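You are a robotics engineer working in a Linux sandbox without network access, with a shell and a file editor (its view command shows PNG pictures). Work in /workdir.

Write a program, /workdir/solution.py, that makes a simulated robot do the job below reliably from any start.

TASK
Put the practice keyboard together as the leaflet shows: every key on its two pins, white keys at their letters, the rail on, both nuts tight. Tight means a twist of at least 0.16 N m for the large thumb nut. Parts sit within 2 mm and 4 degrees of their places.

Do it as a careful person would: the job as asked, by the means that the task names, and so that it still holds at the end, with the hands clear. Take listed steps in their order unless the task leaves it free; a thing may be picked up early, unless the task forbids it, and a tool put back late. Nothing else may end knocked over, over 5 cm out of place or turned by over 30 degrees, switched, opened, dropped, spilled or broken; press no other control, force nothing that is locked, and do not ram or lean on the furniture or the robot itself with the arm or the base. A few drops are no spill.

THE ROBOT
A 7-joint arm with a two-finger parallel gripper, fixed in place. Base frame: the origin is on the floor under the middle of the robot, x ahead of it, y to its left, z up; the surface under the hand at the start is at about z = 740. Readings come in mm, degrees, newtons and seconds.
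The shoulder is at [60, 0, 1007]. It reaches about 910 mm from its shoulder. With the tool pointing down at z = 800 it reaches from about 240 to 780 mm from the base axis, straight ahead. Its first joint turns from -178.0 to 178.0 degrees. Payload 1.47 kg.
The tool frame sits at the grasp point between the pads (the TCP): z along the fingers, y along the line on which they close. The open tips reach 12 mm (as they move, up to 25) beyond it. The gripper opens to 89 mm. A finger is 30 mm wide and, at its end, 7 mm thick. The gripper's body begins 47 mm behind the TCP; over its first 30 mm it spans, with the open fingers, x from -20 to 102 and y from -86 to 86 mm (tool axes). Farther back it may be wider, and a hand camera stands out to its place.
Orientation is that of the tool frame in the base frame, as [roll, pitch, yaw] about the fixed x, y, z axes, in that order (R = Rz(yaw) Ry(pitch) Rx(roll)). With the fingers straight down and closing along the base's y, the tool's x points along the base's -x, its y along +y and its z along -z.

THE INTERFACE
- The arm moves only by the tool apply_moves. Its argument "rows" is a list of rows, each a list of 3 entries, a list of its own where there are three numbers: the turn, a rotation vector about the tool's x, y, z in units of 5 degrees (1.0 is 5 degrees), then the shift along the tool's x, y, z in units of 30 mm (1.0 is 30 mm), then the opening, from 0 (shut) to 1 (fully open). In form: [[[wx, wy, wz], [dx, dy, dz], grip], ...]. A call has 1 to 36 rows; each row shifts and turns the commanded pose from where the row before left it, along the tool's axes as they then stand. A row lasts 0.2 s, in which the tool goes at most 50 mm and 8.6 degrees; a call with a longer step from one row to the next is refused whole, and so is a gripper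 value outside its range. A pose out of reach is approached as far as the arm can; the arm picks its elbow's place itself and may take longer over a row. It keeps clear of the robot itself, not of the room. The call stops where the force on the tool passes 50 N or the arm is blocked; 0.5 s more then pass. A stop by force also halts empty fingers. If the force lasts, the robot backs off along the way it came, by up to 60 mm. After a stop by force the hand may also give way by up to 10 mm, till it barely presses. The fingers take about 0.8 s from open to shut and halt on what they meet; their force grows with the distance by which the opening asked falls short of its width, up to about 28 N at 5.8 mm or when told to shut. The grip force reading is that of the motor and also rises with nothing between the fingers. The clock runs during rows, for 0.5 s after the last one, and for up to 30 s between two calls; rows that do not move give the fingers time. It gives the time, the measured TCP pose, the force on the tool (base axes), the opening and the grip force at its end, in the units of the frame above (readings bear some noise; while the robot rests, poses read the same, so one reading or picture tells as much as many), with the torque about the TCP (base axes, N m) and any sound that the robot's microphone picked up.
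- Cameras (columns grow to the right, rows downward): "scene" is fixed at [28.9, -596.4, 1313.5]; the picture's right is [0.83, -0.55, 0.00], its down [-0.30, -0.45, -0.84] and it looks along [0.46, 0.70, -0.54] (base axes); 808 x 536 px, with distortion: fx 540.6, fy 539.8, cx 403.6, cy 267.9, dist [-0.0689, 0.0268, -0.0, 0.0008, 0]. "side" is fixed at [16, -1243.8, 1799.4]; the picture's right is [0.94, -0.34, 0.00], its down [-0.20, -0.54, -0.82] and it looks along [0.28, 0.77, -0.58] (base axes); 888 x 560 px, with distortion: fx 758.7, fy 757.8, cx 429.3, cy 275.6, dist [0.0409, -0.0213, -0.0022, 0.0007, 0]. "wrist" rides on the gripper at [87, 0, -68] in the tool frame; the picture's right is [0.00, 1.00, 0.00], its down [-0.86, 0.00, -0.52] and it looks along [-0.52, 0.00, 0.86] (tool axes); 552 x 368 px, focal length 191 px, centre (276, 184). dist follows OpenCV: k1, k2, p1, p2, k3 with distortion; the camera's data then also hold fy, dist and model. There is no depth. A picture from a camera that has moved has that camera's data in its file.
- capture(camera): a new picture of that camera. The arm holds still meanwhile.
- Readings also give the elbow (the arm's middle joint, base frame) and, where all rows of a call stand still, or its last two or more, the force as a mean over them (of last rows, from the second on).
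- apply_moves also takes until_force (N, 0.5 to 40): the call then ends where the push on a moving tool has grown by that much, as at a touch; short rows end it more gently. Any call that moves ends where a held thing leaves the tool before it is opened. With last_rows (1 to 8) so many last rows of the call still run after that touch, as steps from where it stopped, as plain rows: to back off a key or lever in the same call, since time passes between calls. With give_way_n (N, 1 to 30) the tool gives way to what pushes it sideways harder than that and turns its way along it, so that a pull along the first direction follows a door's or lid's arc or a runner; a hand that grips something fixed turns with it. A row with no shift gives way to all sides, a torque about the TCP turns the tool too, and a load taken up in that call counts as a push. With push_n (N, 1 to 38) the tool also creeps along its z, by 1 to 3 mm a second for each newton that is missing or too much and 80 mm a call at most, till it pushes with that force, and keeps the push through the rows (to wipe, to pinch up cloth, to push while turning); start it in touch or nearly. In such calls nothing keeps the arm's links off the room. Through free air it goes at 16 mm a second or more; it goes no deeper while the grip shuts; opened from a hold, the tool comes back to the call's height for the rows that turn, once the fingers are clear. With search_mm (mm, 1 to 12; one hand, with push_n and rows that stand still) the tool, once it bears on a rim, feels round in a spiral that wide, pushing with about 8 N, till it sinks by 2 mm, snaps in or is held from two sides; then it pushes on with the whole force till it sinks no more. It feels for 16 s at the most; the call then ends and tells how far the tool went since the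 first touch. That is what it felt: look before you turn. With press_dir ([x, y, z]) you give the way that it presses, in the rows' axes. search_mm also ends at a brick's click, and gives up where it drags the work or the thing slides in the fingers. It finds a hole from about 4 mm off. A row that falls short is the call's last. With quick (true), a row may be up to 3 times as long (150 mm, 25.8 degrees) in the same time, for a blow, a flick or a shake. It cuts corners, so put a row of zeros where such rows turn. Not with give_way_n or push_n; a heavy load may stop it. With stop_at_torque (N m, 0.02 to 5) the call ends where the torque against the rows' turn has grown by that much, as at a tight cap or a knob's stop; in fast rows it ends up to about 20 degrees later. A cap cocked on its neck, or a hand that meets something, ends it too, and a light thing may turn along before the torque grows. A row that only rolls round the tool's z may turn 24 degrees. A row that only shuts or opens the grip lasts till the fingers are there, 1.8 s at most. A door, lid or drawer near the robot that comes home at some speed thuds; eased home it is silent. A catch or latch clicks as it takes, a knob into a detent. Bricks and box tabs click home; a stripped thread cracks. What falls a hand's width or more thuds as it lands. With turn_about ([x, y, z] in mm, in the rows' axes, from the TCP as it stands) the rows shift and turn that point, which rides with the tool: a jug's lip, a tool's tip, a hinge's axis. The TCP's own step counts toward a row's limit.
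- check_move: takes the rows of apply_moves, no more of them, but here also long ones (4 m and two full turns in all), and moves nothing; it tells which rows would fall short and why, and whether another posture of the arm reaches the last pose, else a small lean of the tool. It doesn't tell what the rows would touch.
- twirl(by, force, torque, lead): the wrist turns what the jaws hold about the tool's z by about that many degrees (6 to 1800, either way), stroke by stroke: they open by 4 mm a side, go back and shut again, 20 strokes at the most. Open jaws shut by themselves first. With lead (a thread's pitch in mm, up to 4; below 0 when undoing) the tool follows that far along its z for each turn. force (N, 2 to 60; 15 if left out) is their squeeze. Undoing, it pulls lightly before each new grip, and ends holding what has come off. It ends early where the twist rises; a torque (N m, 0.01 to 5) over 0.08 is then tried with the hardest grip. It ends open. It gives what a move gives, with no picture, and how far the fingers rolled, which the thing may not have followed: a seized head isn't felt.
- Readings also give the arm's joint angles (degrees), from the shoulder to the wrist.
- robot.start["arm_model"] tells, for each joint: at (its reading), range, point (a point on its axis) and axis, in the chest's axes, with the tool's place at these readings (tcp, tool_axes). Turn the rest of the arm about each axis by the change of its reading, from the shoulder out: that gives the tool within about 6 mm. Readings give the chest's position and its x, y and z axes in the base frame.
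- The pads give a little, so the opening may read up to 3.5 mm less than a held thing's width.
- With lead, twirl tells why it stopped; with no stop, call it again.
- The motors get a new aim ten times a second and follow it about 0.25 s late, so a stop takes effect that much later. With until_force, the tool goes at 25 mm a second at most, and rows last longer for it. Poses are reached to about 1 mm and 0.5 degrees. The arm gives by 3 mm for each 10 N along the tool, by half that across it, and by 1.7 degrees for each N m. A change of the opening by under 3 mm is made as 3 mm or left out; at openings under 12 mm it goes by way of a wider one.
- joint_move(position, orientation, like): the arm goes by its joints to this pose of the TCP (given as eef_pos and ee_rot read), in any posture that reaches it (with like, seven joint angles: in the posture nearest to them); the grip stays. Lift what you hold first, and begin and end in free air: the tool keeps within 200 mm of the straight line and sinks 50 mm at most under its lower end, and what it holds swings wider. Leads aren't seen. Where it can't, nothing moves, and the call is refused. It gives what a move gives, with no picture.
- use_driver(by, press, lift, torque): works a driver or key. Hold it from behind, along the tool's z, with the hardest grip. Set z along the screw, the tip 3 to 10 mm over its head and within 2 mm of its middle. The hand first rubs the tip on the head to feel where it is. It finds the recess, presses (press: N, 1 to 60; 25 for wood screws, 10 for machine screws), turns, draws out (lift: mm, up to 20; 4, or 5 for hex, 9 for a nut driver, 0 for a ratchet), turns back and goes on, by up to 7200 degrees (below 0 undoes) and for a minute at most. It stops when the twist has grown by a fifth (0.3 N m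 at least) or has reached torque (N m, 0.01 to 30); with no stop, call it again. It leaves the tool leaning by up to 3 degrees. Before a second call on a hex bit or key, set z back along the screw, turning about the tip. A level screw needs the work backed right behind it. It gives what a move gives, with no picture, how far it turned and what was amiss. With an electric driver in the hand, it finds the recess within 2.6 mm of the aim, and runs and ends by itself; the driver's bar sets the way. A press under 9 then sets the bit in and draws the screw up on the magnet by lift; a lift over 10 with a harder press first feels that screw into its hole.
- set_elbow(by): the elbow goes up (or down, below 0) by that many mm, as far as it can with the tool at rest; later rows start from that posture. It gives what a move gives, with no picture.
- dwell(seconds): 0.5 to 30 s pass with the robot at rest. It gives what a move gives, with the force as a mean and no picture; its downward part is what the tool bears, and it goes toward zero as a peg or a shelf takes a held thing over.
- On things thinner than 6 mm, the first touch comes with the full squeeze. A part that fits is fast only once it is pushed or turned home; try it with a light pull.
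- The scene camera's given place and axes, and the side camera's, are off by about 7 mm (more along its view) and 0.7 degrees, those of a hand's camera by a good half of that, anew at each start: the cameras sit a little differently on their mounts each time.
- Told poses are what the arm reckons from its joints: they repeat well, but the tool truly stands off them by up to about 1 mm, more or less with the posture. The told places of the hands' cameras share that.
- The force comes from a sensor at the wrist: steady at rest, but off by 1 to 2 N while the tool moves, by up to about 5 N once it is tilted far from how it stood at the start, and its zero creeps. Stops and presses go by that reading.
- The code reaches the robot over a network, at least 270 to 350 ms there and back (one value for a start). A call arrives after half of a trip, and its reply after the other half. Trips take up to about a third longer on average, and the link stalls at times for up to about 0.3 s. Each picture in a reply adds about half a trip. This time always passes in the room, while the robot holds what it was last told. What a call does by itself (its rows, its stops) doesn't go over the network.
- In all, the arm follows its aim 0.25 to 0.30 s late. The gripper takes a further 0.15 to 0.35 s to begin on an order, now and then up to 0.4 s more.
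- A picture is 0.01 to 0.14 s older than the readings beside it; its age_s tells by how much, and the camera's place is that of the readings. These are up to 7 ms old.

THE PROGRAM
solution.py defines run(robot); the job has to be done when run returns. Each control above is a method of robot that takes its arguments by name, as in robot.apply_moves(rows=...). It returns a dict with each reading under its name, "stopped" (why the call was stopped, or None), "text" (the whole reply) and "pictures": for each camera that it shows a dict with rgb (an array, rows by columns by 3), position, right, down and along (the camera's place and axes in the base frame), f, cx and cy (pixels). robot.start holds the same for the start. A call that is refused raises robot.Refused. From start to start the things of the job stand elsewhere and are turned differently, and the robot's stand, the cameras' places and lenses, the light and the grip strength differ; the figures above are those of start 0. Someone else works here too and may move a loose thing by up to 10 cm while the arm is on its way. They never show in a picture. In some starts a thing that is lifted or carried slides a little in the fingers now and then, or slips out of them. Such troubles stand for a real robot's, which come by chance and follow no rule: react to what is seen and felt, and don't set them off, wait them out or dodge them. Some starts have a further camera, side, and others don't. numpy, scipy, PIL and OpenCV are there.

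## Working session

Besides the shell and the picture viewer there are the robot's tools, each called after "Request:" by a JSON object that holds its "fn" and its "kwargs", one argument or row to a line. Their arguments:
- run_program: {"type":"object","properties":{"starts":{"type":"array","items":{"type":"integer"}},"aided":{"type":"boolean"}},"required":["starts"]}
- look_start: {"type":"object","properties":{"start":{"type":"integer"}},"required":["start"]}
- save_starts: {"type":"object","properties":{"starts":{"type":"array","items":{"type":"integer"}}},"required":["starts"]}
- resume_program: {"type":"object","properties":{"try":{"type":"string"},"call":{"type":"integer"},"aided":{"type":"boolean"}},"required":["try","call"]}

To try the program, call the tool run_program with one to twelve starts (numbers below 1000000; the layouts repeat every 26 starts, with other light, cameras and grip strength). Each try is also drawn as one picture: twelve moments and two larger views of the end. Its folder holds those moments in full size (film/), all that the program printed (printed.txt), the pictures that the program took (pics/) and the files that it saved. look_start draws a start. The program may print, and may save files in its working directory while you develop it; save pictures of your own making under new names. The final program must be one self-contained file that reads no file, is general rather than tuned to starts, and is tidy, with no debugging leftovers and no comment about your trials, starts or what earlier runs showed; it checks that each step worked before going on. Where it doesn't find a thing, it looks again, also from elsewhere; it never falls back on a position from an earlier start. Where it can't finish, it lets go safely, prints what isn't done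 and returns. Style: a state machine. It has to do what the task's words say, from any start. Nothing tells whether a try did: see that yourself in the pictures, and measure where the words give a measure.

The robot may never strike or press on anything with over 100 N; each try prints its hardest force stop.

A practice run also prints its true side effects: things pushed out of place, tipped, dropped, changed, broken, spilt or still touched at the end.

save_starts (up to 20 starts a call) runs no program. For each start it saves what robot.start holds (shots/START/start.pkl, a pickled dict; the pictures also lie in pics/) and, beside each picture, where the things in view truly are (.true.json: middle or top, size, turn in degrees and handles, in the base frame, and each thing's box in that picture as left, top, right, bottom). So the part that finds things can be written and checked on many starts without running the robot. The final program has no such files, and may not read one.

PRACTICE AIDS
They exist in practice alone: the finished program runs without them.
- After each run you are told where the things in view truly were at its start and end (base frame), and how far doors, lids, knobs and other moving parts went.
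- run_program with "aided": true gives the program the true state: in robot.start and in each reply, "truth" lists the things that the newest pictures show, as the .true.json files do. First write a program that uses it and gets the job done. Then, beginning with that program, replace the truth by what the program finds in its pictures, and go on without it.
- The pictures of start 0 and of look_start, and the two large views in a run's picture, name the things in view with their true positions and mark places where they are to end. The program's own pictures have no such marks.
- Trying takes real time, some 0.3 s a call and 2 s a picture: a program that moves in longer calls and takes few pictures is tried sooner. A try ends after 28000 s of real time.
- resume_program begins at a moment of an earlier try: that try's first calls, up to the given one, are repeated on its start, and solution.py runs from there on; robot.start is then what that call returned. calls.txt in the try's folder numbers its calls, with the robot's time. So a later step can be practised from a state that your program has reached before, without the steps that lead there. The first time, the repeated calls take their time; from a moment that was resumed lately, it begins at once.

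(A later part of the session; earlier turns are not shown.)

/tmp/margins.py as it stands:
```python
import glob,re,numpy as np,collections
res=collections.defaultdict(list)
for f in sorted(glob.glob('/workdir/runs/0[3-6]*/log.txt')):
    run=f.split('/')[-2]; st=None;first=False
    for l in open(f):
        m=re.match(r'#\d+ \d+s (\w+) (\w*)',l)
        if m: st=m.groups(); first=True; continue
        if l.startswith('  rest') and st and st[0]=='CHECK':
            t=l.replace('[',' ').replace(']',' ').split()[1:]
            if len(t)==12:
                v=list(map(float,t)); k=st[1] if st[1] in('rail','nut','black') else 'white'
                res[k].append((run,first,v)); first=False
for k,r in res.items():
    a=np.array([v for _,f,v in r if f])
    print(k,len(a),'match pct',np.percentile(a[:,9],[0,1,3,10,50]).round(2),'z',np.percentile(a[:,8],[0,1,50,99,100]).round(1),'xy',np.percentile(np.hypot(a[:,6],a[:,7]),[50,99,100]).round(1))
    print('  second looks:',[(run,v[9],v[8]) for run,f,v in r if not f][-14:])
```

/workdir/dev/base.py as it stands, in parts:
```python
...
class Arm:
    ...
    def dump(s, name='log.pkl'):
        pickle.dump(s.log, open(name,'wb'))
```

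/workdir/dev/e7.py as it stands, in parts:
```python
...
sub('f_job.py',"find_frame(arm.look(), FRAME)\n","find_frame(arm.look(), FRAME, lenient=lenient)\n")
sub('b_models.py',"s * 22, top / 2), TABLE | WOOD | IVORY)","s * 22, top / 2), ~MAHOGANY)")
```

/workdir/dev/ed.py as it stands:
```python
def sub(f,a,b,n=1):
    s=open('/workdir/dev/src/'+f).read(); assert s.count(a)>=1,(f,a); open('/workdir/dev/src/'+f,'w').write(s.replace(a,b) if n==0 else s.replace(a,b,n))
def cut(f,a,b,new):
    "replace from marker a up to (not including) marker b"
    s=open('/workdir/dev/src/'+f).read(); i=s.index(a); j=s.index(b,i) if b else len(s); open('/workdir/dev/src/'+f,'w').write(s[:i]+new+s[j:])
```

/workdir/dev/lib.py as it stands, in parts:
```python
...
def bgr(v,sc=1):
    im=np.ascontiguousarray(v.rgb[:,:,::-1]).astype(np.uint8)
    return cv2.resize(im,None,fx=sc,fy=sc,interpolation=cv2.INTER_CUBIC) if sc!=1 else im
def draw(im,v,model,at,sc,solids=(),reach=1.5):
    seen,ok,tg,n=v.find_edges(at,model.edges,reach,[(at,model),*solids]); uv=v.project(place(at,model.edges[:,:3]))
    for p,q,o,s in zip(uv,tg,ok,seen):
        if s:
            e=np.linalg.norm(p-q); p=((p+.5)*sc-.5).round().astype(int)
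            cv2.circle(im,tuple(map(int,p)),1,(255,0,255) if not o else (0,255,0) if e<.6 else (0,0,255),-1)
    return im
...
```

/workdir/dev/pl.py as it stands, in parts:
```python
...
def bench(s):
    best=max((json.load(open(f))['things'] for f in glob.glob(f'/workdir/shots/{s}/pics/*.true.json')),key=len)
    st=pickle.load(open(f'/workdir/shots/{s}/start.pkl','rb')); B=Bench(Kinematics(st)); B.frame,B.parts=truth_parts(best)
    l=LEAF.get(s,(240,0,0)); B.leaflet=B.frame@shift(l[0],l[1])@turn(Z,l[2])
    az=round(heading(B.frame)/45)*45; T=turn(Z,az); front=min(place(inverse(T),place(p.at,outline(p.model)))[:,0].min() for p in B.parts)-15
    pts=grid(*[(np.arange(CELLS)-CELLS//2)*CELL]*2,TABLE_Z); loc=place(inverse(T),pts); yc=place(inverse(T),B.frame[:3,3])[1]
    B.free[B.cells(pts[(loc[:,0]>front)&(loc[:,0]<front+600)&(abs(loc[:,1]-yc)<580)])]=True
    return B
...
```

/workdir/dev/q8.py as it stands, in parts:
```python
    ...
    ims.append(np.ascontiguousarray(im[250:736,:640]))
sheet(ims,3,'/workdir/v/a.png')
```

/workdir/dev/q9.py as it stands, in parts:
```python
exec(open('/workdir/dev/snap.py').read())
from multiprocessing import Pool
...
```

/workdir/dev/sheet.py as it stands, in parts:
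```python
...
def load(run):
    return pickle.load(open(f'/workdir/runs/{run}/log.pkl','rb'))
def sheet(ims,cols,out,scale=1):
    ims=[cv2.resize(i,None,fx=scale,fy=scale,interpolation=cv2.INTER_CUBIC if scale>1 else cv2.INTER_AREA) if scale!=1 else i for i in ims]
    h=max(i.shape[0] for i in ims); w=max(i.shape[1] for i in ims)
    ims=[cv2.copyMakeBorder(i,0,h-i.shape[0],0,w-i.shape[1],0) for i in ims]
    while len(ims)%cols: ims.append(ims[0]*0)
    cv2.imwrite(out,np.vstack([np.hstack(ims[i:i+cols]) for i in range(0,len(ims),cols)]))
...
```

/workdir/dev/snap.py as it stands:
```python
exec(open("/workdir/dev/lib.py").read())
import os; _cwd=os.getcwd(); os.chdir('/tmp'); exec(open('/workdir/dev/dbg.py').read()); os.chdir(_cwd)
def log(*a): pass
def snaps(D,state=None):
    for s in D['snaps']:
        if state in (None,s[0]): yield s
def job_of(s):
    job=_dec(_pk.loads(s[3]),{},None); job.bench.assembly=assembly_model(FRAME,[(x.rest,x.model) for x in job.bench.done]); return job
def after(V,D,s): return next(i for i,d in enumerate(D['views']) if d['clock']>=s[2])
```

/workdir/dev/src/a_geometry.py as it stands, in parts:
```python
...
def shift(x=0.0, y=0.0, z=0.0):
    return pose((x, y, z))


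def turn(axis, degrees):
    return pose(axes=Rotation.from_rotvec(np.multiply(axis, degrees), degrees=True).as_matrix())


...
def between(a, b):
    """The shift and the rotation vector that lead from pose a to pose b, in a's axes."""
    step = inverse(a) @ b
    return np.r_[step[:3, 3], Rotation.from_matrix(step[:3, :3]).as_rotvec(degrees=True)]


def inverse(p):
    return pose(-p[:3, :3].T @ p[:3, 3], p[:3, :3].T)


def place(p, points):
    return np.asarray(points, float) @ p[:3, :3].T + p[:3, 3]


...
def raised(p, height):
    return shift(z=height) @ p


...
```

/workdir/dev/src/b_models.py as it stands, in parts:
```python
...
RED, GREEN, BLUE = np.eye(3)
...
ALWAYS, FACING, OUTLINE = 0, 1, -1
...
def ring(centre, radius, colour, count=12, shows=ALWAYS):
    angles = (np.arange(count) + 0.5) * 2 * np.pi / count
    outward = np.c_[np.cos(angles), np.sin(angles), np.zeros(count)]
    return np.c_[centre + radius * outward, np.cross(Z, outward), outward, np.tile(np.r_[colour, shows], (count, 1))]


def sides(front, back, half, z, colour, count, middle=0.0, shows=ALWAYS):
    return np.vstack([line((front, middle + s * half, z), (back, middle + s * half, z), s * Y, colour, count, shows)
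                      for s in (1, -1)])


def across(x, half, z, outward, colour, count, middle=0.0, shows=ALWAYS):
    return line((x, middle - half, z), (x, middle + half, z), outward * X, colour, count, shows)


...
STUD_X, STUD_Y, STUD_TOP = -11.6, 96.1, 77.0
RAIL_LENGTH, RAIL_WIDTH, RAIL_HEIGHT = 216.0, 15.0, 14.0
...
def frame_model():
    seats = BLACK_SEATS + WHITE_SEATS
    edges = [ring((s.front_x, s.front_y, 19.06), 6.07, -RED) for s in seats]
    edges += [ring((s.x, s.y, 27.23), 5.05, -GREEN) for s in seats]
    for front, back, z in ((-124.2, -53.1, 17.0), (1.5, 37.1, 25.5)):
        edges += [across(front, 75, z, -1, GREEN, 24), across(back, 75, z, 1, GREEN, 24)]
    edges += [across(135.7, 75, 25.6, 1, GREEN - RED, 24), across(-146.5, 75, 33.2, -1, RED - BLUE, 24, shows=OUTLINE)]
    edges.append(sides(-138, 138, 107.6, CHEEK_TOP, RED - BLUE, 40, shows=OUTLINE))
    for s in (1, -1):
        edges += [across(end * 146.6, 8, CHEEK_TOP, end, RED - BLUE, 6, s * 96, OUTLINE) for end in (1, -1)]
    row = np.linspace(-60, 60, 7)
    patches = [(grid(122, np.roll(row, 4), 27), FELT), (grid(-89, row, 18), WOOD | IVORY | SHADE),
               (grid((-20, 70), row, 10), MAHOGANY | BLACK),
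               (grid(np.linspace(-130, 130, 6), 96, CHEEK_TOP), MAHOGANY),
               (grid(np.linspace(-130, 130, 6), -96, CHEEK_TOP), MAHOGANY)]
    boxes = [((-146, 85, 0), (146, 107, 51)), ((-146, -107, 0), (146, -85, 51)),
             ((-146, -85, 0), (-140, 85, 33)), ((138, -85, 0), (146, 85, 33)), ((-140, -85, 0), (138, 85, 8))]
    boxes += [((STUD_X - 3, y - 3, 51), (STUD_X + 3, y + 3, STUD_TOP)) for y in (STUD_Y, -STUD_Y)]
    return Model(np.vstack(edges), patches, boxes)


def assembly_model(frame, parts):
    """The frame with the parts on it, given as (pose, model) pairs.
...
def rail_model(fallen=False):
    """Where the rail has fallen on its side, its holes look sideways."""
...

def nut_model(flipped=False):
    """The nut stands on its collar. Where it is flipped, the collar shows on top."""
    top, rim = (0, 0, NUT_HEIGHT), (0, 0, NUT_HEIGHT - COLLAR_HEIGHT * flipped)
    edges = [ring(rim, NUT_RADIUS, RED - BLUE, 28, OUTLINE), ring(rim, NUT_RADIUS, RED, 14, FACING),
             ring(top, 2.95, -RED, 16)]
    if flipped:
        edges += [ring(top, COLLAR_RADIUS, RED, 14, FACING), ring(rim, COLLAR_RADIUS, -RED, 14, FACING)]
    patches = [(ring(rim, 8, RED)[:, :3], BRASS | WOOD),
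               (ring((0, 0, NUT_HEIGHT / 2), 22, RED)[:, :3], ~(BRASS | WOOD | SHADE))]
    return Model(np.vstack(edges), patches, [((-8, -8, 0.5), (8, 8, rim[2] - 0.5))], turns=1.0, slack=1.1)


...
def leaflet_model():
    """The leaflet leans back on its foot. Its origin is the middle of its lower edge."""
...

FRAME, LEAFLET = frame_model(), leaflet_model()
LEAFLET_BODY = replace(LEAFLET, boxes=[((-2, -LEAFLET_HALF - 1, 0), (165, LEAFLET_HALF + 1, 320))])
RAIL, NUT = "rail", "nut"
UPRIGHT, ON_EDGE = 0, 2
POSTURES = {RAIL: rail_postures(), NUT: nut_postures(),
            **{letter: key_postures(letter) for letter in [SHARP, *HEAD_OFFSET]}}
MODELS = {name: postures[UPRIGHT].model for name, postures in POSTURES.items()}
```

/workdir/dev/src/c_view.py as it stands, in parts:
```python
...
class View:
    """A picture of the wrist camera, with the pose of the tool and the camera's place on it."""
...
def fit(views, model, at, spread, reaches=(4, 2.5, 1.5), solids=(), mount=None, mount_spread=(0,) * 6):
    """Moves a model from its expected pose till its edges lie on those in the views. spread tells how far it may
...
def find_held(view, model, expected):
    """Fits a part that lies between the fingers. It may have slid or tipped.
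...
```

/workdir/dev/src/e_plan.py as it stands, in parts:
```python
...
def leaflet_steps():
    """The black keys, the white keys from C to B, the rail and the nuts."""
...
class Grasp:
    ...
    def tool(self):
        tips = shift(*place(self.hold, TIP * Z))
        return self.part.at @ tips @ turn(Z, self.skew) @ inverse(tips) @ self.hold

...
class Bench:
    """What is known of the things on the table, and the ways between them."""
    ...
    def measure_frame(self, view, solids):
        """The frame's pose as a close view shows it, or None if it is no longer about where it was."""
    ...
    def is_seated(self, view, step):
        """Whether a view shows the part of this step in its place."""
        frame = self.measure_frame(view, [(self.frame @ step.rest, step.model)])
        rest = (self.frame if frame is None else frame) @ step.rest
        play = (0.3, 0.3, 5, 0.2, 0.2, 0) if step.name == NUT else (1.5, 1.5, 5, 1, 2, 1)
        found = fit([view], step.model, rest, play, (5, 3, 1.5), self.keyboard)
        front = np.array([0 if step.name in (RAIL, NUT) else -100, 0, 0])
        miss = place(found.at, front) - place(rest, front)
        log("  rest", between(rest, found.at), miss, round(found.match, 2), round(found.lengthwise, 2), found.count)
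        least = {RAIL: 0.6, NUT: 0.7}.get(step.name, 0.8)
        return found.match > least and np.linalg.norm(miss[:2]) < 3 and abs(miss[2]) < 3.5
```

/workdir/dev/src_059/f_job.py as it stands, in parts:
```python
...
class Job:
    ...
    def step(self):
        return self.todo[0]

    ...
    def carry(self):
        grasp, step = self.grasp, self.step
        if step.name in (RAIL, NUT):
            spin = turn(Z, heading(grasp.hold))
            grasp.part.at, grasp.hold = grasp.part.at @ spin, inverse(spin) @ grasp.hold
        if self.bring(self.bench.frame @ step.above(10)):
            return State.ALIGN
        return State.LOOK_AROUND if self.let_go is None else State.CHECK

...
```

```bash
cd /workdir/dev; cat > /tmp/railset.py <<'E'
exec(open('/workdir/dev/snap.py').read())
out=[]
for f in sorted(glob.glob('/workdir/runs/0[3-6]*/log.pkl')):
    run=f.split('/')[-2]
    try: D=pickle.load(open(f,'rb'))
    except Exception as e: continue
    S=D.get('snaps',[])
    for i,s in enumerate(S):
        if s[0]!='CHECK': continue
        try: job=job_of(s)
        except Exception as e: continue
        nxt=S[i+1][2] if i+1<len(S) else 1e9
        if job.step.name not in ('rail','nut'): continue
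        for k,d in enumerate(D['views']):
            if s[2]<d['clock']<=nxt: out.append(dict(run=run,k=k,d=d,frame=job.bench.frame,name=job.step.name,n=len(job.bench.done),next=S[i+1][0] if i+1<len(S) else None))
pickle.dump(out,open('/tmp/checks.pkl','wb'))
import collections; print(collections.Counter((o['name'],o['next']) for o in out))
E
python /tmp/railset.py
cat > /tmp/rail1.py <<'E'
exec(open('/workdir/dev/snap.py').read())
C=[o for o in pickle.load(open('/tmp/checks.pkl','rb')) if o['name']=='rail']
steps=leaflet_steps(); st=steps[12]
asm=assembly_model(FRAME,[(x.rest,x.model) for x in steps[:12]])
ims=[]
for o in [C[i] for i in (0,7,15,22,30)]+[c for c in C if c['run']=='062_start128'][:1]:
    d=o['d']; v=View(d,d['tool'],d['opening'],d['mount'])
    b=Bench(None); b.frame=o['frame']; b.assembly=asm
    fr=b.measure_frame(v,[(b.frame@st.rest,st.model)])
    im=draw(bgr(v,3),v,st.model,fr@st.rest,3,b.keyboard)[:900,690:960].copy()
    cv2.putText(im,o['run'],(3,14),0,.5,(0,255,255),1); ims.append(im)
sheet(ims,6,'/workdir/v/a.png')
E
python /tmp/rail1.py
```

```text
Traceback (most recent call last):
  File "/tmp/railset.py", line 1, in <module>
    exec(open('/workdir/dev/snap.py').read())
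    ~~~~^^^^^^^^^^^^^^^^^^^^^^^^^^^^^^^^^^^^^
  File "<string>", line 1, in <module>
  File "<string>", line 4, in <module>
ModuleNotFoundError: No module named 'sheet'
Traceback (most recent call last):
  File "/tmp/rail1.py", line 1, in <module>
    exec(open('/workdir/dev/snap.py').read())
    ~~~~^^^^^^^^^^^^^^^^^^^^^^^^^^^^^^^^^^^^^
  File "<string>", line 1, in <module>
  File "<string>", line 4, in <module>
ModuleNotFoundError: No module named 'sheet'
```

View /workdir/v/a.png

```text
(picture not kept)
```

```bash
cd /workdir/dev; export PYTHONPATH=/workdir/dev; python /tmp/railset.py && python /tmp/rail1.py
```

```text
Traceback (most recent call last):
  File "/tmp/railset.py", line 1, in <module>
    exec(open('/workdir/dev/snap.py').read())
    ~~~~^^^^^^^^^^^^^^^^^^^^^^^^^^^^^^^^^^^^^
  File "<string>", line 1, in <module>
  File "<string>", line 2, in <module>
  File "<string>", line 13, in <module>
ModuleNotFoundError: No module named 'cv2'
```

View /workdir/v/a.png

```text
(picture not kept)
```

```bash
cd /workdir/dev; python - < /tmp/railset.py && python - < /tmp/rail1.py && echo OK
```

```text
Counter({('nut', 'CHOOSE'): 64, ('rail', 'CHOOSE'): 37, ('nut', 'RETAKE'): 14, ('rail', 'RETAKE'): 6})
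OK
```

View /workdir/v/a.png

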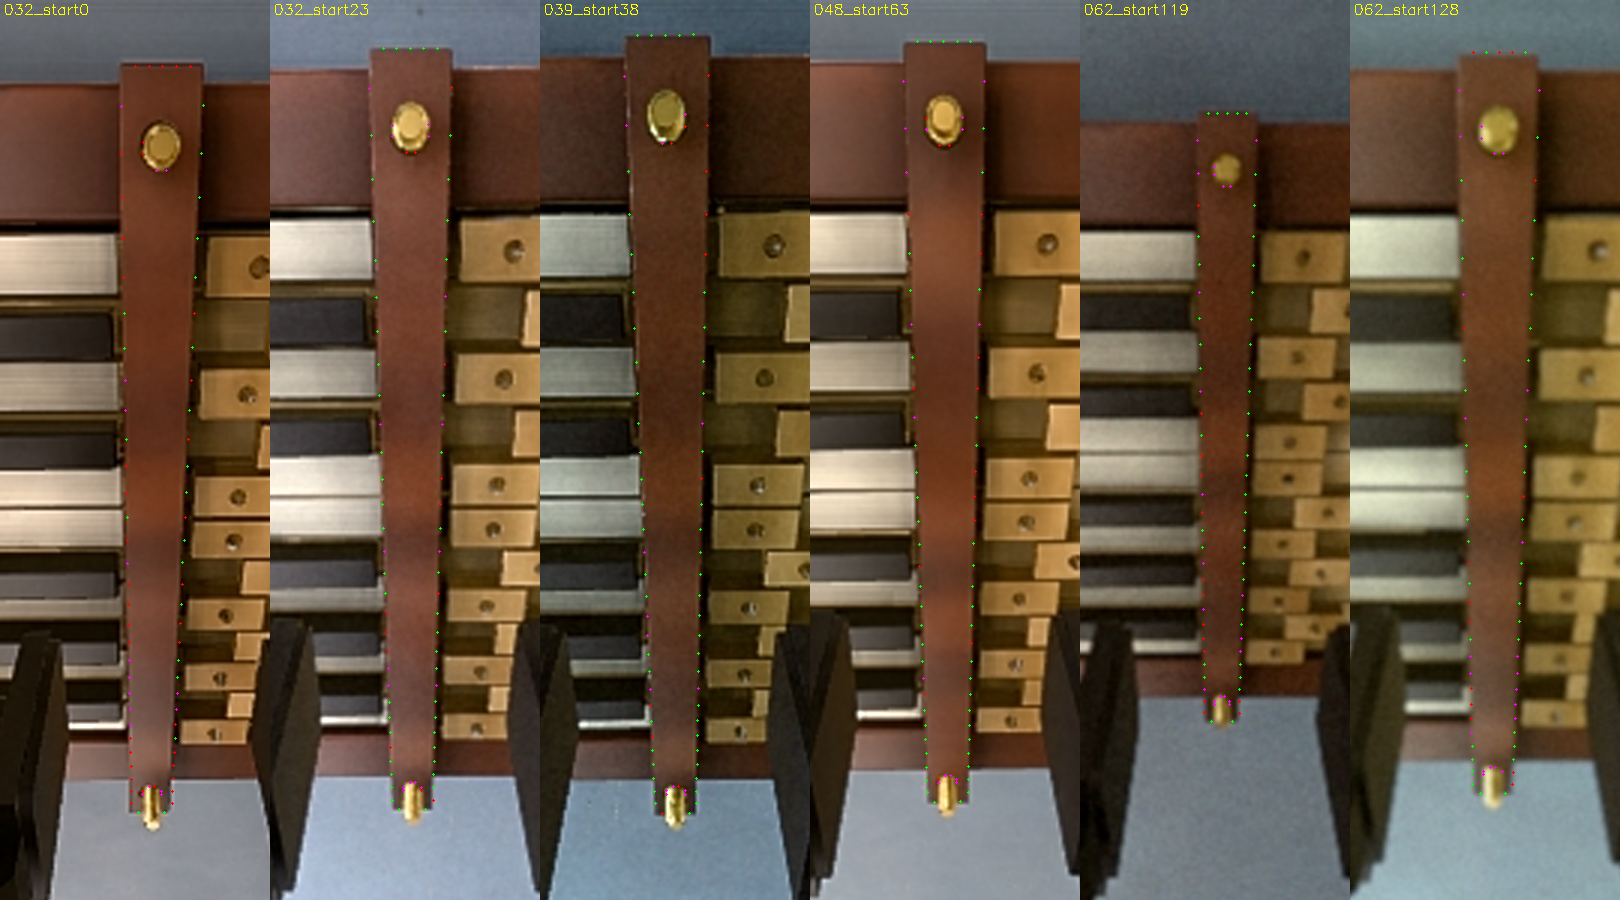

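```bash
cd /workdir/dev; cat > /tmp/rail2.py <<'E'
exec(open('/workdir/dev/snap.py').read())
C=[o for o in pickle.load(open('/tmp/checks.pkl','rb')) if o['name']=='rail']
steps=leaflet_steps(); st=steps[12]
asm=assembly_model(FRAME,[(x.rest,x.model) for x in steps[:12]])
data=[]
for o in C:
    d=o['d']; v=View(d,d['tool'],d['opening'],d['mount'])
    b=Bench(None); b.frame=o['frame']; b.assembly=asm
    fr=b.measure_frame(v,[(b.frame@st.rest,st.model)])
    data.append((o,v,fr,b.keyboard))
def model(col,n=30,slack=0.8):
    end=RAIL_LENGTH/2; half=7.5; top=14
    e=[sides(-82,82,half,top,col,n,shows=OUTLINE)]
    for s in (1,-1):
        e+=[across(s*end,6,top,s,RED-BLUE,8,shows=OUTLINE)]
    return replace(st.model,edges=np.vstack(e),slack=slack)
V={'old':st.model,'RB':model(RED-BLUE),'RG':model(RED-GREEN),'mix':model(RED-1.5*GREEN+.5*BLUE),'RG2':model(2*(RED-GREEN)),'mix2':model(2*RED-3*GREEN+BLUE),'mix3':model(2*RED-2.5*GREEN+.5*BLUE)}
for name,m in V.items():
  for play in ((1.5,1.5,5,1,2,1),(0.5,0.5,5,0.2,0.4,0.3)):
    R=[]
    for o,v,fr,kb in data:
        rest=fr@st.rest; f=fit([v],m,rest,play,(5,3,1.5),kb); mi=f.at[:3,3]-rest[:3,3]
        R.append((f.match,mi[2],np.hypot(*mi[:2])))
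    R=np.array(R); print(name,play[0],'match',np.percentile(R[:,0],[0,5,50]).round(2),'z',np.percentile(R[:,1],[0,50,100]).round(1),'xy',R[:,2].max().round(1))
E
python - < /tmp/rail2.py
```

```text
old 1.5 match [0.53 0.6  0.75] z [-0.   2.1  4.2] xy 2.0
old 0.5 match [0.51 0.59 0.73] z [-0.8  0.7  1.6] xy 0.9
RB 1.5 match [0.57 0.67 0.82] z [-0.1  2.1  4.2] xy 1.3
RB 0.5 match [0.62 0.69 0.82] z [-0.2  0.6  1.5] xy 0.9
RG 1.5 match [0.7  0.71 0.88] z [0.2 1.3 2.6] xy 1.1
RG 0.5 match [0.7  0.74 0.88] z [-0.   0.5  1. ] xy 0.9
mix 1.5 match [0.51 0.59 0.82] z [-0.3  0.9  5.4] xy 1.1
mix 0.5 match [0.48 0.61 0.83] z [-0.3  0.2  1. ] xy 0.9
RG2 1.5 match [0.92 0.96 0.99] z [0.3 1.3 2.7] xy 1.0
RG2 0.5 match [0.89 0.95 0.99] z [0.  0.4 1.1] xy 0.9
mix2 1.5 match [0.74 0.77 0.93] z [-0.8  0.7  4.4] xy 1.0
mix2 0.5 match [0.78 0.83 0.93] z [-0.3  0.2  1. ] xy 0.9
mix3 1.5 match [0.86 0.9  0.99] z [0.1 0.8 2.4] xy 1.0
mix3 0.5 match [0.86 0.92 0.99] z [-0.2  0.3  1. ] xy 0.9
```

```bash
cd /workdir/dev; cat ed.py; cp -r src src_062; python - <<'E'
exec(open('ed.py').read())
sub('b_models','''def nut_model(flipped=False):''','''def seated_rail_model():
    """Over the keys, the rail stands out by its redness alone, and the studs hide its holes."""
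    edges = [sides(-82, 82, RAIL_WIDTH / 2, RAIL_HEIGHT, 2 * (RED - GREEN), 30)]
    edges += [across(s * RAIL_LENGTH / 2, 6, RAIL_HEIGHT, s, RED - BLUE, 8) for s in (1, -1)]
    return replace(rail_model(), edges=np.vstack(edges))


def nut_model(flipped=False):''')
sub('b_models','''FRAME, LEAFLET = frame_model(), leaflet_model()''','''FRAME, LEAFLET, SEATED_RAIL = frame_model(), leaflet_model(), seated_rail_model()''')
sub('e_plan','''        play = (0.3, 0.3, 5, 0.2, 0.2, 0) if step.name == NUT else (1.5, 1.5, 5, 1, 2, 1)
        found = fit([view], step.model, rest, play, (5, 3, 1.5), self.keyboard)
        front = np.array([0 if step.name in (RAIL, NUT) else -100, 0, 0])
''','''        if step.name == RAIL:
            model, play, front, least = SEATED_RAIL, (0.5, 0.5, 5, 0.2, 0.4, 0.3), 0 * X, 0.75
        elif step.name == NUT:
            model, play, front, least = step.model, (0.3, 0.3, 5, 0.2, 0.2, 0), 0 * X, 0.7
        else:
            model, play, front, least = step.model, (1.5, 1.5, 5, 1, 2, 1), -100 * X, 0.8
        found = fit([view], model, rest, play, (5, 3, 1.5), self.keyboard)
''')
sub('e_plan','''        least = {RAIL: 0.6, NUT: 0.7}.get(step.name, 0.8)
''','')
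E
tail -18 src/e_plan.py
```

```text
def sub(f,a,b,n=1):
    s=open('/workdir/dev/src/'+f).read(); assert s.count(a)>=1,(f,a); open('/workdir/dev/src/'+f,'w').write(s.replace(a,b) if n==0 else s.replace(a,b,n))
def cut(f,a,b,new):
    "replace from marker a up to (not including) marker b"
    s=open('/workdir/dev/src/'+f).read(); i=s.index(a); j=s.index(b,i) if b else len(s); open('/workdir/dev/src/'+f,'w').write(s[:i]+new+s[j:])
            whole = fit([view], self.assembly, self.frame, spread, reaches, solids)
            log("  frame", between(self.frame, whole.at), round(whole.match, 2), round(whole.lengthwise, 2), whole.count)
            if min(whole.match, whole.lengthwise) > 0.58:
                self.frame = flat(whole.at)
                return fit([view], FRAME, whole.at, (0.6, 0.6, 0.8, 0.1, 0.1, 0.2), (1.5,), solids + self.keyboard).at
        return None

    def is_seated(self, view, step):
        """Whether a view shows the part of this step in its place."""
        frame = self.measure_frame(view, [(self.frame @ step.rest, step.model)])
        rest = (self.frame if frame is None else frame) @ step.rest
        play = (0.3, 0.3, 5, 0.2, 0.2, 0) if step.name == NUT else (1.5, 1.5, 5, 1, 2, 1)
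        found = fit([view], step.model, rest, play, (5, 3, 1.5), self.keyboard)
        front = np.array([0 if step.name in (RAIL, NUT) else -100, 0, 0])
        miss = place(found.at, front) - place(rest, front)
        log("  rest", between(rest, found.at), miss, round(found.match, 2), round(found.lengthwise, 2), found.count)
        least = {RAIL: 0.6, NUT: 0.7}.get(step.name, 0.8)
        return found.match > least and np.linalg.norm(miss[:2]) < 3 and abs(miss[2]) < 3.5Traceback (most recent call last):
  File "<stdin>", line 2, in <module>
  File "<string>", line 2, in sub
FileNotFoundError: [Errno 2] No such file or directory: '/workdir/dev/src/b_models'
```

```bash
cd /workdir/dev; python - <<'E'
exec(open('ed.py').read())
sub('b_models.py','''def nut_model(flipped=False):''','''def seated_rail_model():
    """Over the keys, the rail stands out by its redness alone, and the studs hide its holes."""
    edges = [sides(-82, 82, RAIL_WIDTH / 2, RAIL_HEIGHT, 2 * (RED - GREEN), 30)]
    edges += [across(s * RAIL_LENGTH / 2, 6, RAIL_HEIGHT, s, RED - BLUE, 8) for s in (1, -1)]
    return replace(rail_model(), edges=np.vstack(edges))


def nut_model(flipped=False):''')
sub('b_models.py','''FRAME, LEAFLET = frame_model(), leaflet_model()''','''FRAME, LEAFLET, SEATED_RAIL = frame_model(), leaflet_model(), seated_rail_model()''')
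sub('e_plan.py','''        play = (0.3, 0.3, 5, 0.2, 0.2, 0) if step.name == NUT else (1.5, 1.5, 5, 1, 2, 1)
        found = fit([view], step.model, rest, play, (5, 3, 1.5), self.keyboard)
        front = np.array([0 if step.name in (RAIL, NUT) else -100, 0, 0])
''','''        if step.name == RAIL:
            model, play, front, least = SEATED_RAIL, (0.5, 0.5, 5, 0.2, 0.4, 0.3), 0 * X, 0.75
        elif step.name == NUT:
            model, play, front, least = step.model, (0.3, 0.3, 5, 0.2, 0.2, 0), 0 * X, 0.7
        else:
            model, play, front, least = step.model, (1.5, 1.5, 5, 1, 2, 1), -100 * X, 0.8
        found = fit([view], model, rest, play, (5, 3, 1.5), self.keyboard)
''')
sub('e_plan.py','''        least = {RAIL: 0.6, NUT: 0.7}.get(step.name, 0.8)
''','')
E
cat > /tmp/rail3.py <<'E'
exec(open('/workdir/dev/snap.py').read())
import collections
steps=leaflet_steps(); st=steps[12]
asm=assembly_model(FRAME,[(x.rest,x.model) for x in steps[:12]])
last=[]
def log(*a):
    if a[0].strip()=='rest': last[:]=[a[3],a[2][2]]
def trial(d,frame,step=st):
    v=View(d,d['tool'],d['opening'],d['mount']); b=Bench(None); b.frame=frame; b.assembly=asm
    return (b.is_seated(v,step),*last)
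C=[o for o in pickle.load(open('/tmp/checks.pkl','rb')) if o['name']=='rail']
def rep(name,R): R=np.array(R,float); print(name,int(R[:,0].sum()),'of',len(R),'match',np.percentile(R[:,1],[0,50,100]).round(2),'z',np.percentile(R[:,2],[0,50,100]).round(1))
rep('seated',[trial(o['d'],o['frame']) for o in C])
for dz in (-6,-12,-26): rep(f'rail {-dz} high',[trial(o['d'],o['frame'],replace(st,rest=raised(st.rest,dz))) for o in C])
rep('rail 15 aside',[trial(o['d'],o['frame'],replace(st,rest=shift(15)@st.rest)) for o in C])
rep('rail -30 aside',[trial(o['d'],o['frame'],replace(st,rest=shift(-30)@st.rest)) for o in C])
N=collections.defaultdict(list)
for f in sorted(glob.glob('/workdir/runs/062*/log.pkl')+glob.glob('/workdir/runs/048*/log.pkl')):
    D=pickle.load(open(f,'rb'))
    for s in D['snaps']:
        if s[0] in('CHECK','ALIGN'):
            job=job_of(s)
            if (s[0],job.step.name) in (('CHECK','B'),('ALIGN','rail')):
                d=next(d for d in D['views'] if d['clock']>s[2]); N[s[0]].append(trial(d,job.bench.frame))
for k,R in N.items(): rep('absent '+k,R)
E
python - < /tmp/rail3.py
cat >> /tmp/margins.py <<'E'
print('--- hand / confirm / frame / track')
H=collections.defaultdict(list)
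for f in sorted(glob.glob('/workdir/runs/0[3-6]*/log.txt')):
    run=f.split('/')[-2]; st=('','')
    if run[:3] not in('039','048','062','032'): continue
    for l in open(f):
        m=re.match(r'#\d+ \d+s (\w+) (\w*)',l)
        if m: st=m.groups(); continue
        k=st[1] if st[1] in('rail','nut','black') else 'white'
        t=l.replace('[',' ').replace(']',' ').split()
        try:
            if t[0]=='hand': H['hand',k].append((float(t[7])+float(t[8]),run))
            if t[0]=='frame': H['frame',k].append((min(float(t[7]),float(t[8])),run))
            if t[0]=='track': H['track',k].append((float(t[4]),run))
            if t[0]=='confirm' and ':' in t[1]: H['confirm',k].append((max(int(x.split(':')[1].split('/')[0]) for x in t if ':' in x)/100,run))
        except Exception: pass
for k in sorted(H): r=sorted(H[k]); print(k,len(r),[(round(a,2),b[:3]+b[9:]) for a,b in r[:9]])
E
python /tmp/margins.py | sed -n '/---/,$p'
```

```text
seated 43 of 43 match [0.89 0.99 1.  ] z [0.  0.4 1.1]
rail 6 high 0 of 43 match [0.9  0.99 1.  ] z [5.9 6.4 6.9]
rail 12 high 0 of 43 match [0.9  0.99 1.  ] z [11.8 12.3 12.9]
rail 26 high 0 of 43 match [0.89 0.99 1.  ] z [23.5 26.1 26.8]
rail 15 aside 0 of 43 match [0.04 0.17 0.47] z [-10.1  11.3  23.2]
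rail -30 aside 0 of 43 match [0.   0.   0.32] z [-14.5   0.    0. ]
absent CHECK 0 of 14 match [0.   0.   0.17] z [-13.3   0.    2.3]
absent ALIGN 16 of 16 match [0.94 1.   1.  ] z [0.1 0.4 1.1]
--- hand / confirm / frame / track
('confirm', 'black') 290 [(0.02, '04860'), (0.03, '04860'), (0.42, '04861'), (0.52, '04861'), (0.54, '04860'), (0.62, '04862'), (0.76, '06259'), (0.8, '04861'), (0.83, '04861')]
('confirm', 'nut') 89 [(0.22, '03931'), (0.86, '03927'), (0.88, '03224'), (0.88, '03931'), (0.92, '03929'), (0.93, '03931'), (0.95, '03221'), (0.96, '03931'), (0.97, '03220')]
('confirm', 'rail') 51 [(0.88, '03929'), (0.89, '062102'), (0.89, '062103'), (0.89, '062151'), (0.9, '03221'), (0.9, '03948'), (0.9, '062168'), (0.91, '03927'), (0.91, '062118')]
('confirm', 'white') 316 [(0.08, '03928'), (0.18, '03223'), (0.27, '04864'), (0.29, '04864'), (0.36, '04864'), (0.87, '03943'), (0.87, '06259'), (0.91, '03946'), (0.92, '03210')]
('frame', 'black') 414 [(0.6, '03215'), (0.61, '03943'), (0.62, '03215'), (0.62, '03215'), (0.62, '03946'), (0.62, '062161'), (0.63, '03215'), (0.63, '03221'), (0.63, '062151')]
('frame', 'nut') 158 [(0.7, '03943'), (0.7, '03948'), (0.71, '03946'), (0.71, '062118'), (0.72, '03948'), (0.72, '062103'), (0.72, '062169'), (0.73, '03215'), (0.73, '03224')]
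('frame', 'rail') 77 [(0.7, '06259'), (0.72, '062128'), (0.72, '062168'), (0.73, '03928'), (0.73, '062128'), (0.74, '03943'), (0.74, '062102'), (0.74, '062151'), (0.76, '03946')]
('frame', 'white') 515 [(0.72, '062168'), (0.73, '03946'), (0.75, '03946'), (0.75, '062118'), (0.76, '03938'), (0.76, '03943'), (0.76, '062151'), (0.77, '03946'), (0.77, '062168')]
('hand', 'black') 208 [(1.72, '062169'), (1.73, '03929'), (1.74, '03222'), (1.75, '03929'), (1.75, '04860'), (1.75, '062103'), (1.76, '03221'), (1.76, '03225'), (1.77, '03220')]
('hand', 'nut') 85 [(1.51, '03946'), (1.75, '03215'), (1.92, '062187'), (2.0, '0320'), (2.0, '0320'), (2.0, '03210'), (2.0, '03210'), (2.0, '03215'), (2.0, '03218')]
('hand', 'rail') 37 [(1.18, '06259'), (1.38, '03221'), (1.39, '03943'), (1.4, '062151'), (1.43, '03929'), (1.43, '03224'), (1.44, '062168'), (1.46, '03927'), (1.46, '03948')]
('hand', 'white') 257 [(1.5, '03946'), (1.63, '03946'), (1.64, '03946'), (1.64, '06259'), (1.65, '03946'), (1.65, '062103'), (1.65, '062168'), (1.66, '06259'), (1.67, '03946')]
('track', 'black') 280 [(0.02, '04861'), (0.54, '04861'), (0.56, '04860'), (0.67, '03948'), (0.68, '04861'), (0.74, '03948'), (0.75, '06259'), (0.76, '04860'), (0.77, '04860')]
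('track', 'nut') 86 [(0.82, '03931'), (0.82, '03931'), (0.97, '03210'), (0.97, '062102'), (1.0, '0320'), (1.0, '0320'), (1.0, '03210'), (1.0, '03210'), (1.0, '03215')]
('track', 'rail') 51 [(0.74, '03946'), (0.82, '03223'), (0.87, '03928'), (0.88, '062151'), (0.89, '03948'), (0.89, '062128'), (0.9, '03221'), (0.9, '03224'), (0.9, '062168')]
('track', 'white') 311 [(0.0, '03217'), (0.01, '062128'), (0.03, '062103'), (0.04, '062188'), (0.05, '04863'), (0.06, '03937'), (0.06, '06259'), (0.08, '0320'), (0.12, '03938')]
```

```bash
cd /workdir/dev; cat > /tmp/rail4.py <<'E'
exec(open('/workdir/dev/snap.py').read())
A=[]
for f in sorted(glob.glob('/workdir/runs/0[3-6]*/log.pkl')):
    run=f.split('/')[-2]
    if run[:3] not in('039','048','062','032'): continue
    D=pickle.load(open(f,'rb'))
    for s in D['snaps']:
        if s[0]=='ALIGN':
            job=job_of(s); d=next(d for d in D['views'] if d['clock']>=s[2])
            A.append(dict(run=run,d=d,hold=job.grasp.hold,frame=job.bench.frame,n=len(job.bench.done),name=job.step.name))
pickle.dump([a for a in A if a['n']<3 or a['name']=='rail'],open('/tmp/aligns.pkl','wb'))
E
python - < /tmp/rail4.py
cat > /tmp/rail5.py <<'E'
exec(open('/workdir/dev/snap.py').read())
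A=[a for a in pickle.load(open('/tmp/aligns.pkl','rb')) if a['name']=='rail']
steps=leaflet_steps(); st=steps[12]; asm=assembly_model(FRAME,[(x.rest,x.model) for x in steps[:12]])
rings=np.vstack([ring((s*STUD_Y,0,14),3.5,-2*RED) for s in (1,-1)])
M={'old':st.model,'new+rings':replace(SEATED_RAIL,edges=np.vstack([SEATED_RAIL.edges,rings])),'new':SEATED_RAIL}
n=0
for a in A:
    d=a['d']; a['v']=v=View(d,d['tool'],d['opening'],d['mount']); b=Bench(None); b.frame=a['frame']; b.assembly=asm; n+=b.is_seated(v,st)
print('held rail taken as seated',n,'of',len(A))
for k,m in M.items():
    R=[]
    for a in A:
        v=a['v']; e=v.tool@inverse(a['hold']); f=find_held(v,m,e); R.append((f.match,f.lengthwise,f.match+f.lengthwise,*between(e,f.at)))
    R=np.array(R); print(k,'min',R.min(0),'\n   med',np.median(R,0),'\n   max',R.max(0),'\n   sd',R.std(0))
E
python - < /tmp/rail5.py
```

```text
Traceback (most recent call last):
  File "<stdin>", line 9, in <module>
StopIteration
Traceback (most recent call last):
  File "<stdin>", line 2, in <module>
FileNotFoundError: [Errno 2] No such file or directory: '/tmp/aligns.pkl'
```

```bash
cd /workdir/dev; sed -i "s/d=next(d for d in D\['views'\] if d\['clock'\]>=s\[2\])/d=next((d for d in D['views'] if d['clock']>=s[2]),None)/; s/^            A.append/            if d: A.append/" /tmp/rail4.py; python - < /tmp/rail4.py; python - < /tmp/rail5.py
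```

```text
held rail taken as seated 0 of 37
old min [ 0.51  0.67  1.17 -0.62 -0.09 -4.94 -0.09 -0.7  -0.46] 
   med [ 0.71  0.9   1.62  0.06  0.09 -0.11 -0.01 -0.07 -0.01] 
   max [0.8  1.   1.8  0.9  0.46 0.69 0.04 0.92 0.52] 
   sd [0.07 0.08 0.13 0.25 0.12 1.14 0.03 0.38 0.19]
new+rings min [ 0.72  0.75  1.51 -5.27 -0.   -4.03 -0.11 -1.39 -0.42] 
   med [ 0.86  0.88  1.75  0.07  0.17 -0.12 -0.03 -0.01 -0.01] 
   max [0.95 1.   1.95 0.64 0.49 0.56 0.07 1.06 0.58] 
   sd [0.06 0.06 0.11 0.92 0.12 1.06 0.04 0.44 0.18]
new min [ 0.75  0.    0.75 -3.02 -0.03 -6.26 -0.1  -0.62 -0.4 ] 
   med [ 0.89  1.    1.89  0.33  0.15 -1.49 -0.03  0.5  -0.01] 
   max [ 0.97  1.    1.97  5.89  0.46 -0.17  0.06  1.71  0.58] 
   sd [0.06 0.16 0.19 1.62 0.11 1.26 0.04 0.46 0.2 ]
```

```bash
cd /workdir/dev; cat > /tmp/rail6.py <<'E'
exec(open('/workdir/dev/snap.py').read())
A=[a for a in pickle.load(open('/tmp/aligns.pkl','rb')) if a['name']=='rail']
steps=leaflet_steps(); st=steps[12]
rings=np.vstack([ring((s*STUD_Y,0,14),3.5,-2*RED) for s in (1,-1)])
def mk(col,L,n,ne):
    e=[sides(-L,L,7.5,14,col,n)]+[across(s*108,6,14,s,RED-BLUE,ne,shows=OUTLINE) for s in (1,-1)]
    return replace(st.model,edges=np.vstack(e+[rings]))
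M={'old':st.model,'a':mk(2*(RED-GREEN),82,30,8),'b':mk(2*(RED-GREEN),106,30,5),'c':mk(2*(RED-GREEN),82,20,5),'d':mk(2*RED-2.5*GREEN+.5*BLUE,82,30,5)}
for a in A: d=a['d']; a['v']=View(d,d['tool'],d['opening'],d['mount'])
O={}
for k,m in M.items():
    R=[]
    for a in A:
        v=a['v']; e=v.tool@inverse(a['hold']); f=find_held(v,m,e); R.append((f.match,f.lengthwise,f.match+f.lengthwise,*between(e,f.at)))
    O[k]=R=np.array(R); print(k,'min',R.min(0),'sd',R.std(0)[3:])
    for a,r,o in zip(A,R,O['old']):
        if abs(r[3])>1 or abs(r[5])>1.5 or r[2]<1.4: print('    ',a['run'],r)
E
python - < /tmp/rail6.py
```

```text
old min [ 0.51  0.67  1.17 -0.62 -0.09 -4.94 -0.09 -0.7  -0.46] sd [0.25 0.12 1.14 0.03 0.38 0.19]
     032_start21 [ 0.57  0.81  1.38  0.2   0.27 -0.72 -0.05  0.55 -0.24]
     062_start119 [ 0.64  0.88  1.52 -0.38  0.13 -3.31 -0.02 -0.44  0.01]
     062_start128 [ 0.66  0.9   1.57  0.35  0.06 -3.37  0.03 -0.52 -0.19]
     062_start151 [ 0.67  0.73  1.4   0.21  0.08 -0.13 -0.02  0.2   0.1 ]
     062_start59 [ 0.51  0.67  1.17  0.9   0.15 -4.94 -0.02  0.3   0.07]
a min [ 0.72  0.75  1.51 -5.27 -0.   -4.03 -0.11 -1.39 -0.42] sd [0.92 0.12 1.06 0.04 0.44 0.18]
     039_start29 [ 0.81  0.78  1.59  0.36  0.17 -1.67 -0.05  1.06 -0.14]
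     039_start43 [ 0.85  0.75  1.6  -5.27  0.19 -1.78 -0.04 -0.74  0.13]
     039_start46 [ 0.86  0.89  1.75 -1.37  0.15 -0.27  0.   -0.43  0.09]
     062_start119 [ 0.8   0.78  1.59  0.27  0.28 -1.51 -0.01  0.72  0.05]
     062_start119 [ 0.83  0.88  1.71 -0.27  0.01 -3.88  0.04 -0.09 -0.01]
     062_start128 [ 0.8   0.83  1.64  0.43  0.17 -4.03 -0.   -0.14 -0.25]
     062_start168 [ 0.76  0.88  1.64  0.64  0.49 -3.28 -0.11 -1.39  0.32]
b min [ 0.68  0.71  1.52 -1.11 -0.05 -3.74 -0.15 -1.4  -0.43] sd [0.27 0.13 0.96 0.04 0.36 0.19]
     039_start46 [ 0.88  0.87  1.75 -1.11  0.15 -0.26 -0.   -0.33  0.09]
     062_start119 [ 0.81  0.88  1.7  -0.3   0.03 -3.74  0.02 -0.16  0.04]
     062_start128 [ 0.78  0.86  1.63  0.38  0.12 -3.68  0.01 -0.37 -0.22]
     062_start59 [ 0.75  0.82  1.57  0.55  0.15 -3.18 -0.03 -0.61  0.02]
c min [ 0.68  0.76  1.44 -0.58 -0.   -4.57 -0.13 -1.75 -0.4 ] sd [0.27 0.14 1.08 0.04 0.64 0.18]
     039_start46 [ 0.88  1.    1.88  1.18  0.18 -0.12 -0.01  0.12  0.06]
     062_start119 [ 0.81  0.85  1.65 -0.09  0.07 -4.57  0.    0.38  0.  ]
     062_start128 [ 0.71  0.81  1.52  0.42  0.19 -3.92 -0.02 -0.2  -0.24]
     062_start168 [ 0.78  0.88  1.65  0.61  0.56 -3.05 -0.13 -1.75  0.35]
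d min [ 0.68  0.71  1.53 -0.82 -0.   -5.01 -0.1  -0.91 -0.43] sd [0.24 0.13 1.01 0.04 0.52 0.19]
     039_start29 [ 0.84  0.73  1.57  0.31  0.17 -1.51 -0.05  0.99 -0.17]
     062_start119 [ 0.83  0.85  1.68 -0.29  0.03 -3.84  0.02 -0.09 -0.03]
     062_start128 [ 0.81  0.81  1.62  0.55  0.15 -5.01 -0.05  0.52 -0.3 ]
```

```bash
cd /workdir/dev; grep -n "MODELS" src/*.py; python - <<'E'
exec(open('ed.py').read())
cut('b_models.py','def seated_rail_model','def nut_model','''def rail_over_keys_model():
    """Over the keys, the rail's sides stand out by their redness alone."""
    end = RAIL_LENGTH / 2
    edges = [sides(2 - end, end - 2, RAIL_WIDTH / 2, RAIL_HEIGHT, 2 * (RED - GREEN), 30)]
    for s in (1, -1):
        edges += [across(s * end, 6, RAIL_HEIGHT, s, RED - BLUE, 5, shows=OUTLINE),
                  ring((s * STUD_Y, 0, RAIL_HEIGHT), 3.5, -2 * RED)]
    return replace(rail_model(), edges=np.vstack(edges))


''')
sub('b_models.py','''FRAME, LEAFLET, SEATED_RAIL = frame_model(), leaflet_model(), seated_rail_model()''','''FRAME, LEAFLET = frame_model(), leaflet_model()''')
sub('b_models.py','''MODELS = {name: postures[UPRIGHT].model for name, postures in POSTURES.items()}''','''MODELS = {**{name: postures[UPRIGHT].model for name, postures in POSTURES.items()}, RAIL: rail_over_keys_model()}''')
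sub('b_models.py','''((STUD_X - 3, y - 3, 51), (STUD_X + 3, y + 3, STUD_TOP))''','''((STUD_X - 4, y - 4, 51), (STUD_X + 4, y + 4, STUD_TOP))''')
cut('e_plan.py','        if step.name == RAIL:\n            model, play','        miss = place(found.at, front)','''        if step.name in (RAIL, NUT):
            play, front, least = (0.4, 0.4, 5, 0.2, 0.3, 0.3 * (step.name == RAIL)), 0 * X, 0.7
        else:
            play, front, least = (1.5, 1.5, 5, 1, 2, 1), -100 * X, 0.8
        found = fit([view], step.model, rest, play, (5, 3, 1.5), self.keyboard)
''')
E
sed -i "s/d\['clock'\]>s\[2\]/d['clock']>=s[2]/" /tmp/rail3.py
cat >> /tmp/rail3.py <<'E'
R=[]
for o in pickle.load(open('/tmp/checks.pkl','rb')):
    if o['name']=='nut':
        asm=assembly_model(FRAME,[(x.rest,x.model) for x in steps[:o['n']]]); R.append(trial(o['d'],o['frame'],steps[o['n']]))
        if not R[-1][0]: print(o['run'],o['k'],o['next'],R[-1])
rep('nuts',R)
E
python - < /tmp/rail3.py
```

```text
src/b_models.py:328:MODELS = {name: postures[UPRIGHT].model for name, postures in POSTURES.items()}
src/c_view.py:278:    fits = {letter: fit([view], MODELS[letter], at, spread, solids=solids) for letter in HEAD_OFFSET}
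src/e_plan.py:51:        return MODELS[self.name]
seated 43 of 43 match [0.88 0.97 1.  ] z [-0.1  0.4  1.3]
rail 6 high 0 of 43 match [0.87 0.97 1.  ] z [5.7 6.3 7.1]
rail 12 high 0 of 43 match [0.85 0.97 1.  ] z [11.5 12.1 12.8]
rail 26 high 0 of 43 match [0.82 0.96 1.  ] z [21.8 25.8 26.5]
rail 15 aside 0 of 43 match [0.03 0.1  0.26] z [-8.9 -0.5 15.5]
rail -30 aside 0 of 43 match [0.   0.07 0.25] z [-14.8  -5.8   0.8]
absent CHECK 0 of 14 match [0.02 0.04 0.1 ] z [-4.8  1.7  5.4]
absent ALIGN 0 of 16 match [0.31 0.7  0.95] z [ 2.2 33.3 35.9]
nuts 78 of 78 match [0.92 1.   1.  ] z [-0.3  0.8  2.4]
```

```bash
cd /workdir/dev; cat > /tmp/fr1.py <<'E'
exec(open('/workdir/dev/snap.py').read())
A=pickle.load(open('/tmp/aligns.pkl','rb')); steps=leaflet_steps()
rng=np.random.default_rng(0); P=[];N=[]
SP=(((1.5, 1.5, 1, 0.1, 0.1, 0.3), (2.5, 1.5)), ((5, 5, 1, 0.1, 0.1, 1.5), (8, 5, 3, 1.5)))
worst=[]
for a in A:
    d=a['d']; v=View(d,d['tool'],d['opening'],d['mount']); st=steps[a['n']]
    asm=assembly_model(FRAME,[(x.rest,x.model) for x in steps[:a['n']]]); sol=[(v.tool@inverse(a['hold']),st.model)]
    w=fit([v],asm,a['frame'],*SP[0],sol); P.append((a['n'],w.match,w.lengthwise)); worst.append((min(w.match,w.lengthwise),a['run'],a['n'],v,w.at,asm,sol))
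    for k in range(3):
        ang=rng.uniform(0,6.28) if k else rng.choice([1.57,4.71]); r=rng.uniform(8,100) if k<2 else rng.uniform(4,20)
        fr=a['frame']@shift(r*np.cos(ang),r*np.sin(ang))@turn(Z,rng.normal(0,3)*(k==1))
        for sp in SP:
            u=fit([v],asm,fr,*sp,sol); e=between(w.at,u.at)
            if np.hypot(*e[:2])>1.5: N.append((a['n'],u.match,u.lengthwise,e[0],e[1]))
P=np.array(P);N=np.array(N)
for n in (0,1,2,12):
    p=P[P[:,0]==n]; q=N[N[:,0]==n]; m=q[:,1:3].min(1)
    print(n,'pos match',np.percentile(p[:,1],[0,10,50]),'len',np.percentile(p[:,2],[0,10,50]),'neg min',np.percentile(m,[50,95,99,100])); print(q[np.argsort(-m)[:4],1:])
worst.sort(key=lambda t:t[0]); ims=[]
for m,run,n,v,at,asm,sol in worst[:2]:
    im=draw(bgr(v,3),v,asm,at,3,sol)[:760,250:1400].copy(); cv2.putText(im,f'{run} {n} {m:.2f}',(3,14),0,.5,(0,255,255),1); ims.append(im)
sheet(ims,1,'/workdir/v/a.png')
E
python - < /tmp/fr1.py
```

```text
0 pos match [0.72 0.77 0.82] len [0.62 0.7  0.78] neg min [0.17 0.41 0.49 0.52]
[[  0.52   0.62  -1.92 -28.75]
 [  0.51   0.61  -2.09 -28.33]
 [  0.49   0.64  -1.97  25.52]
 [  0.48   0.57  -1.79 -28.41]]
1 pos match [0.77 0.78 0.83] len [0.62 0.69 0.76] neg min [0.13 0.33 0.45 0.51]
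[[  0.51   0.62  -1.58  -1.93]
 [  0.45   0.52  -1.72 -27.72]
 [  0.45   0.52  -1.57 -28.16]
 [  0.45   0.57  -1.78 -28.65]]
2 pos match [0.75 0.77 0.82] len [0.6  0.69 0.76] neg min [0.11 0.26 0.43 0.49]
[[  0.49   0.53  -1.68 -27.26]
 [  0.47   0.49  -1.14 -27.27]
 [  0.44   0.48  -0.46 -27.55]
 [  0.43   0.46  -1.02 -27.28]]
12 pos match [0.78 0.82 0.88] len [0.68 0.73 0.8 ] neg min [0.16 0.49 0.52 0.56]
[[  0.56   0.56   0.38 -28.02]
 [  0.55   0.6    0.29 -13.76]
 [  0.52   0.56   0.43 -14.24]
 [  0.51   0.53   0.01  14.18]]
```

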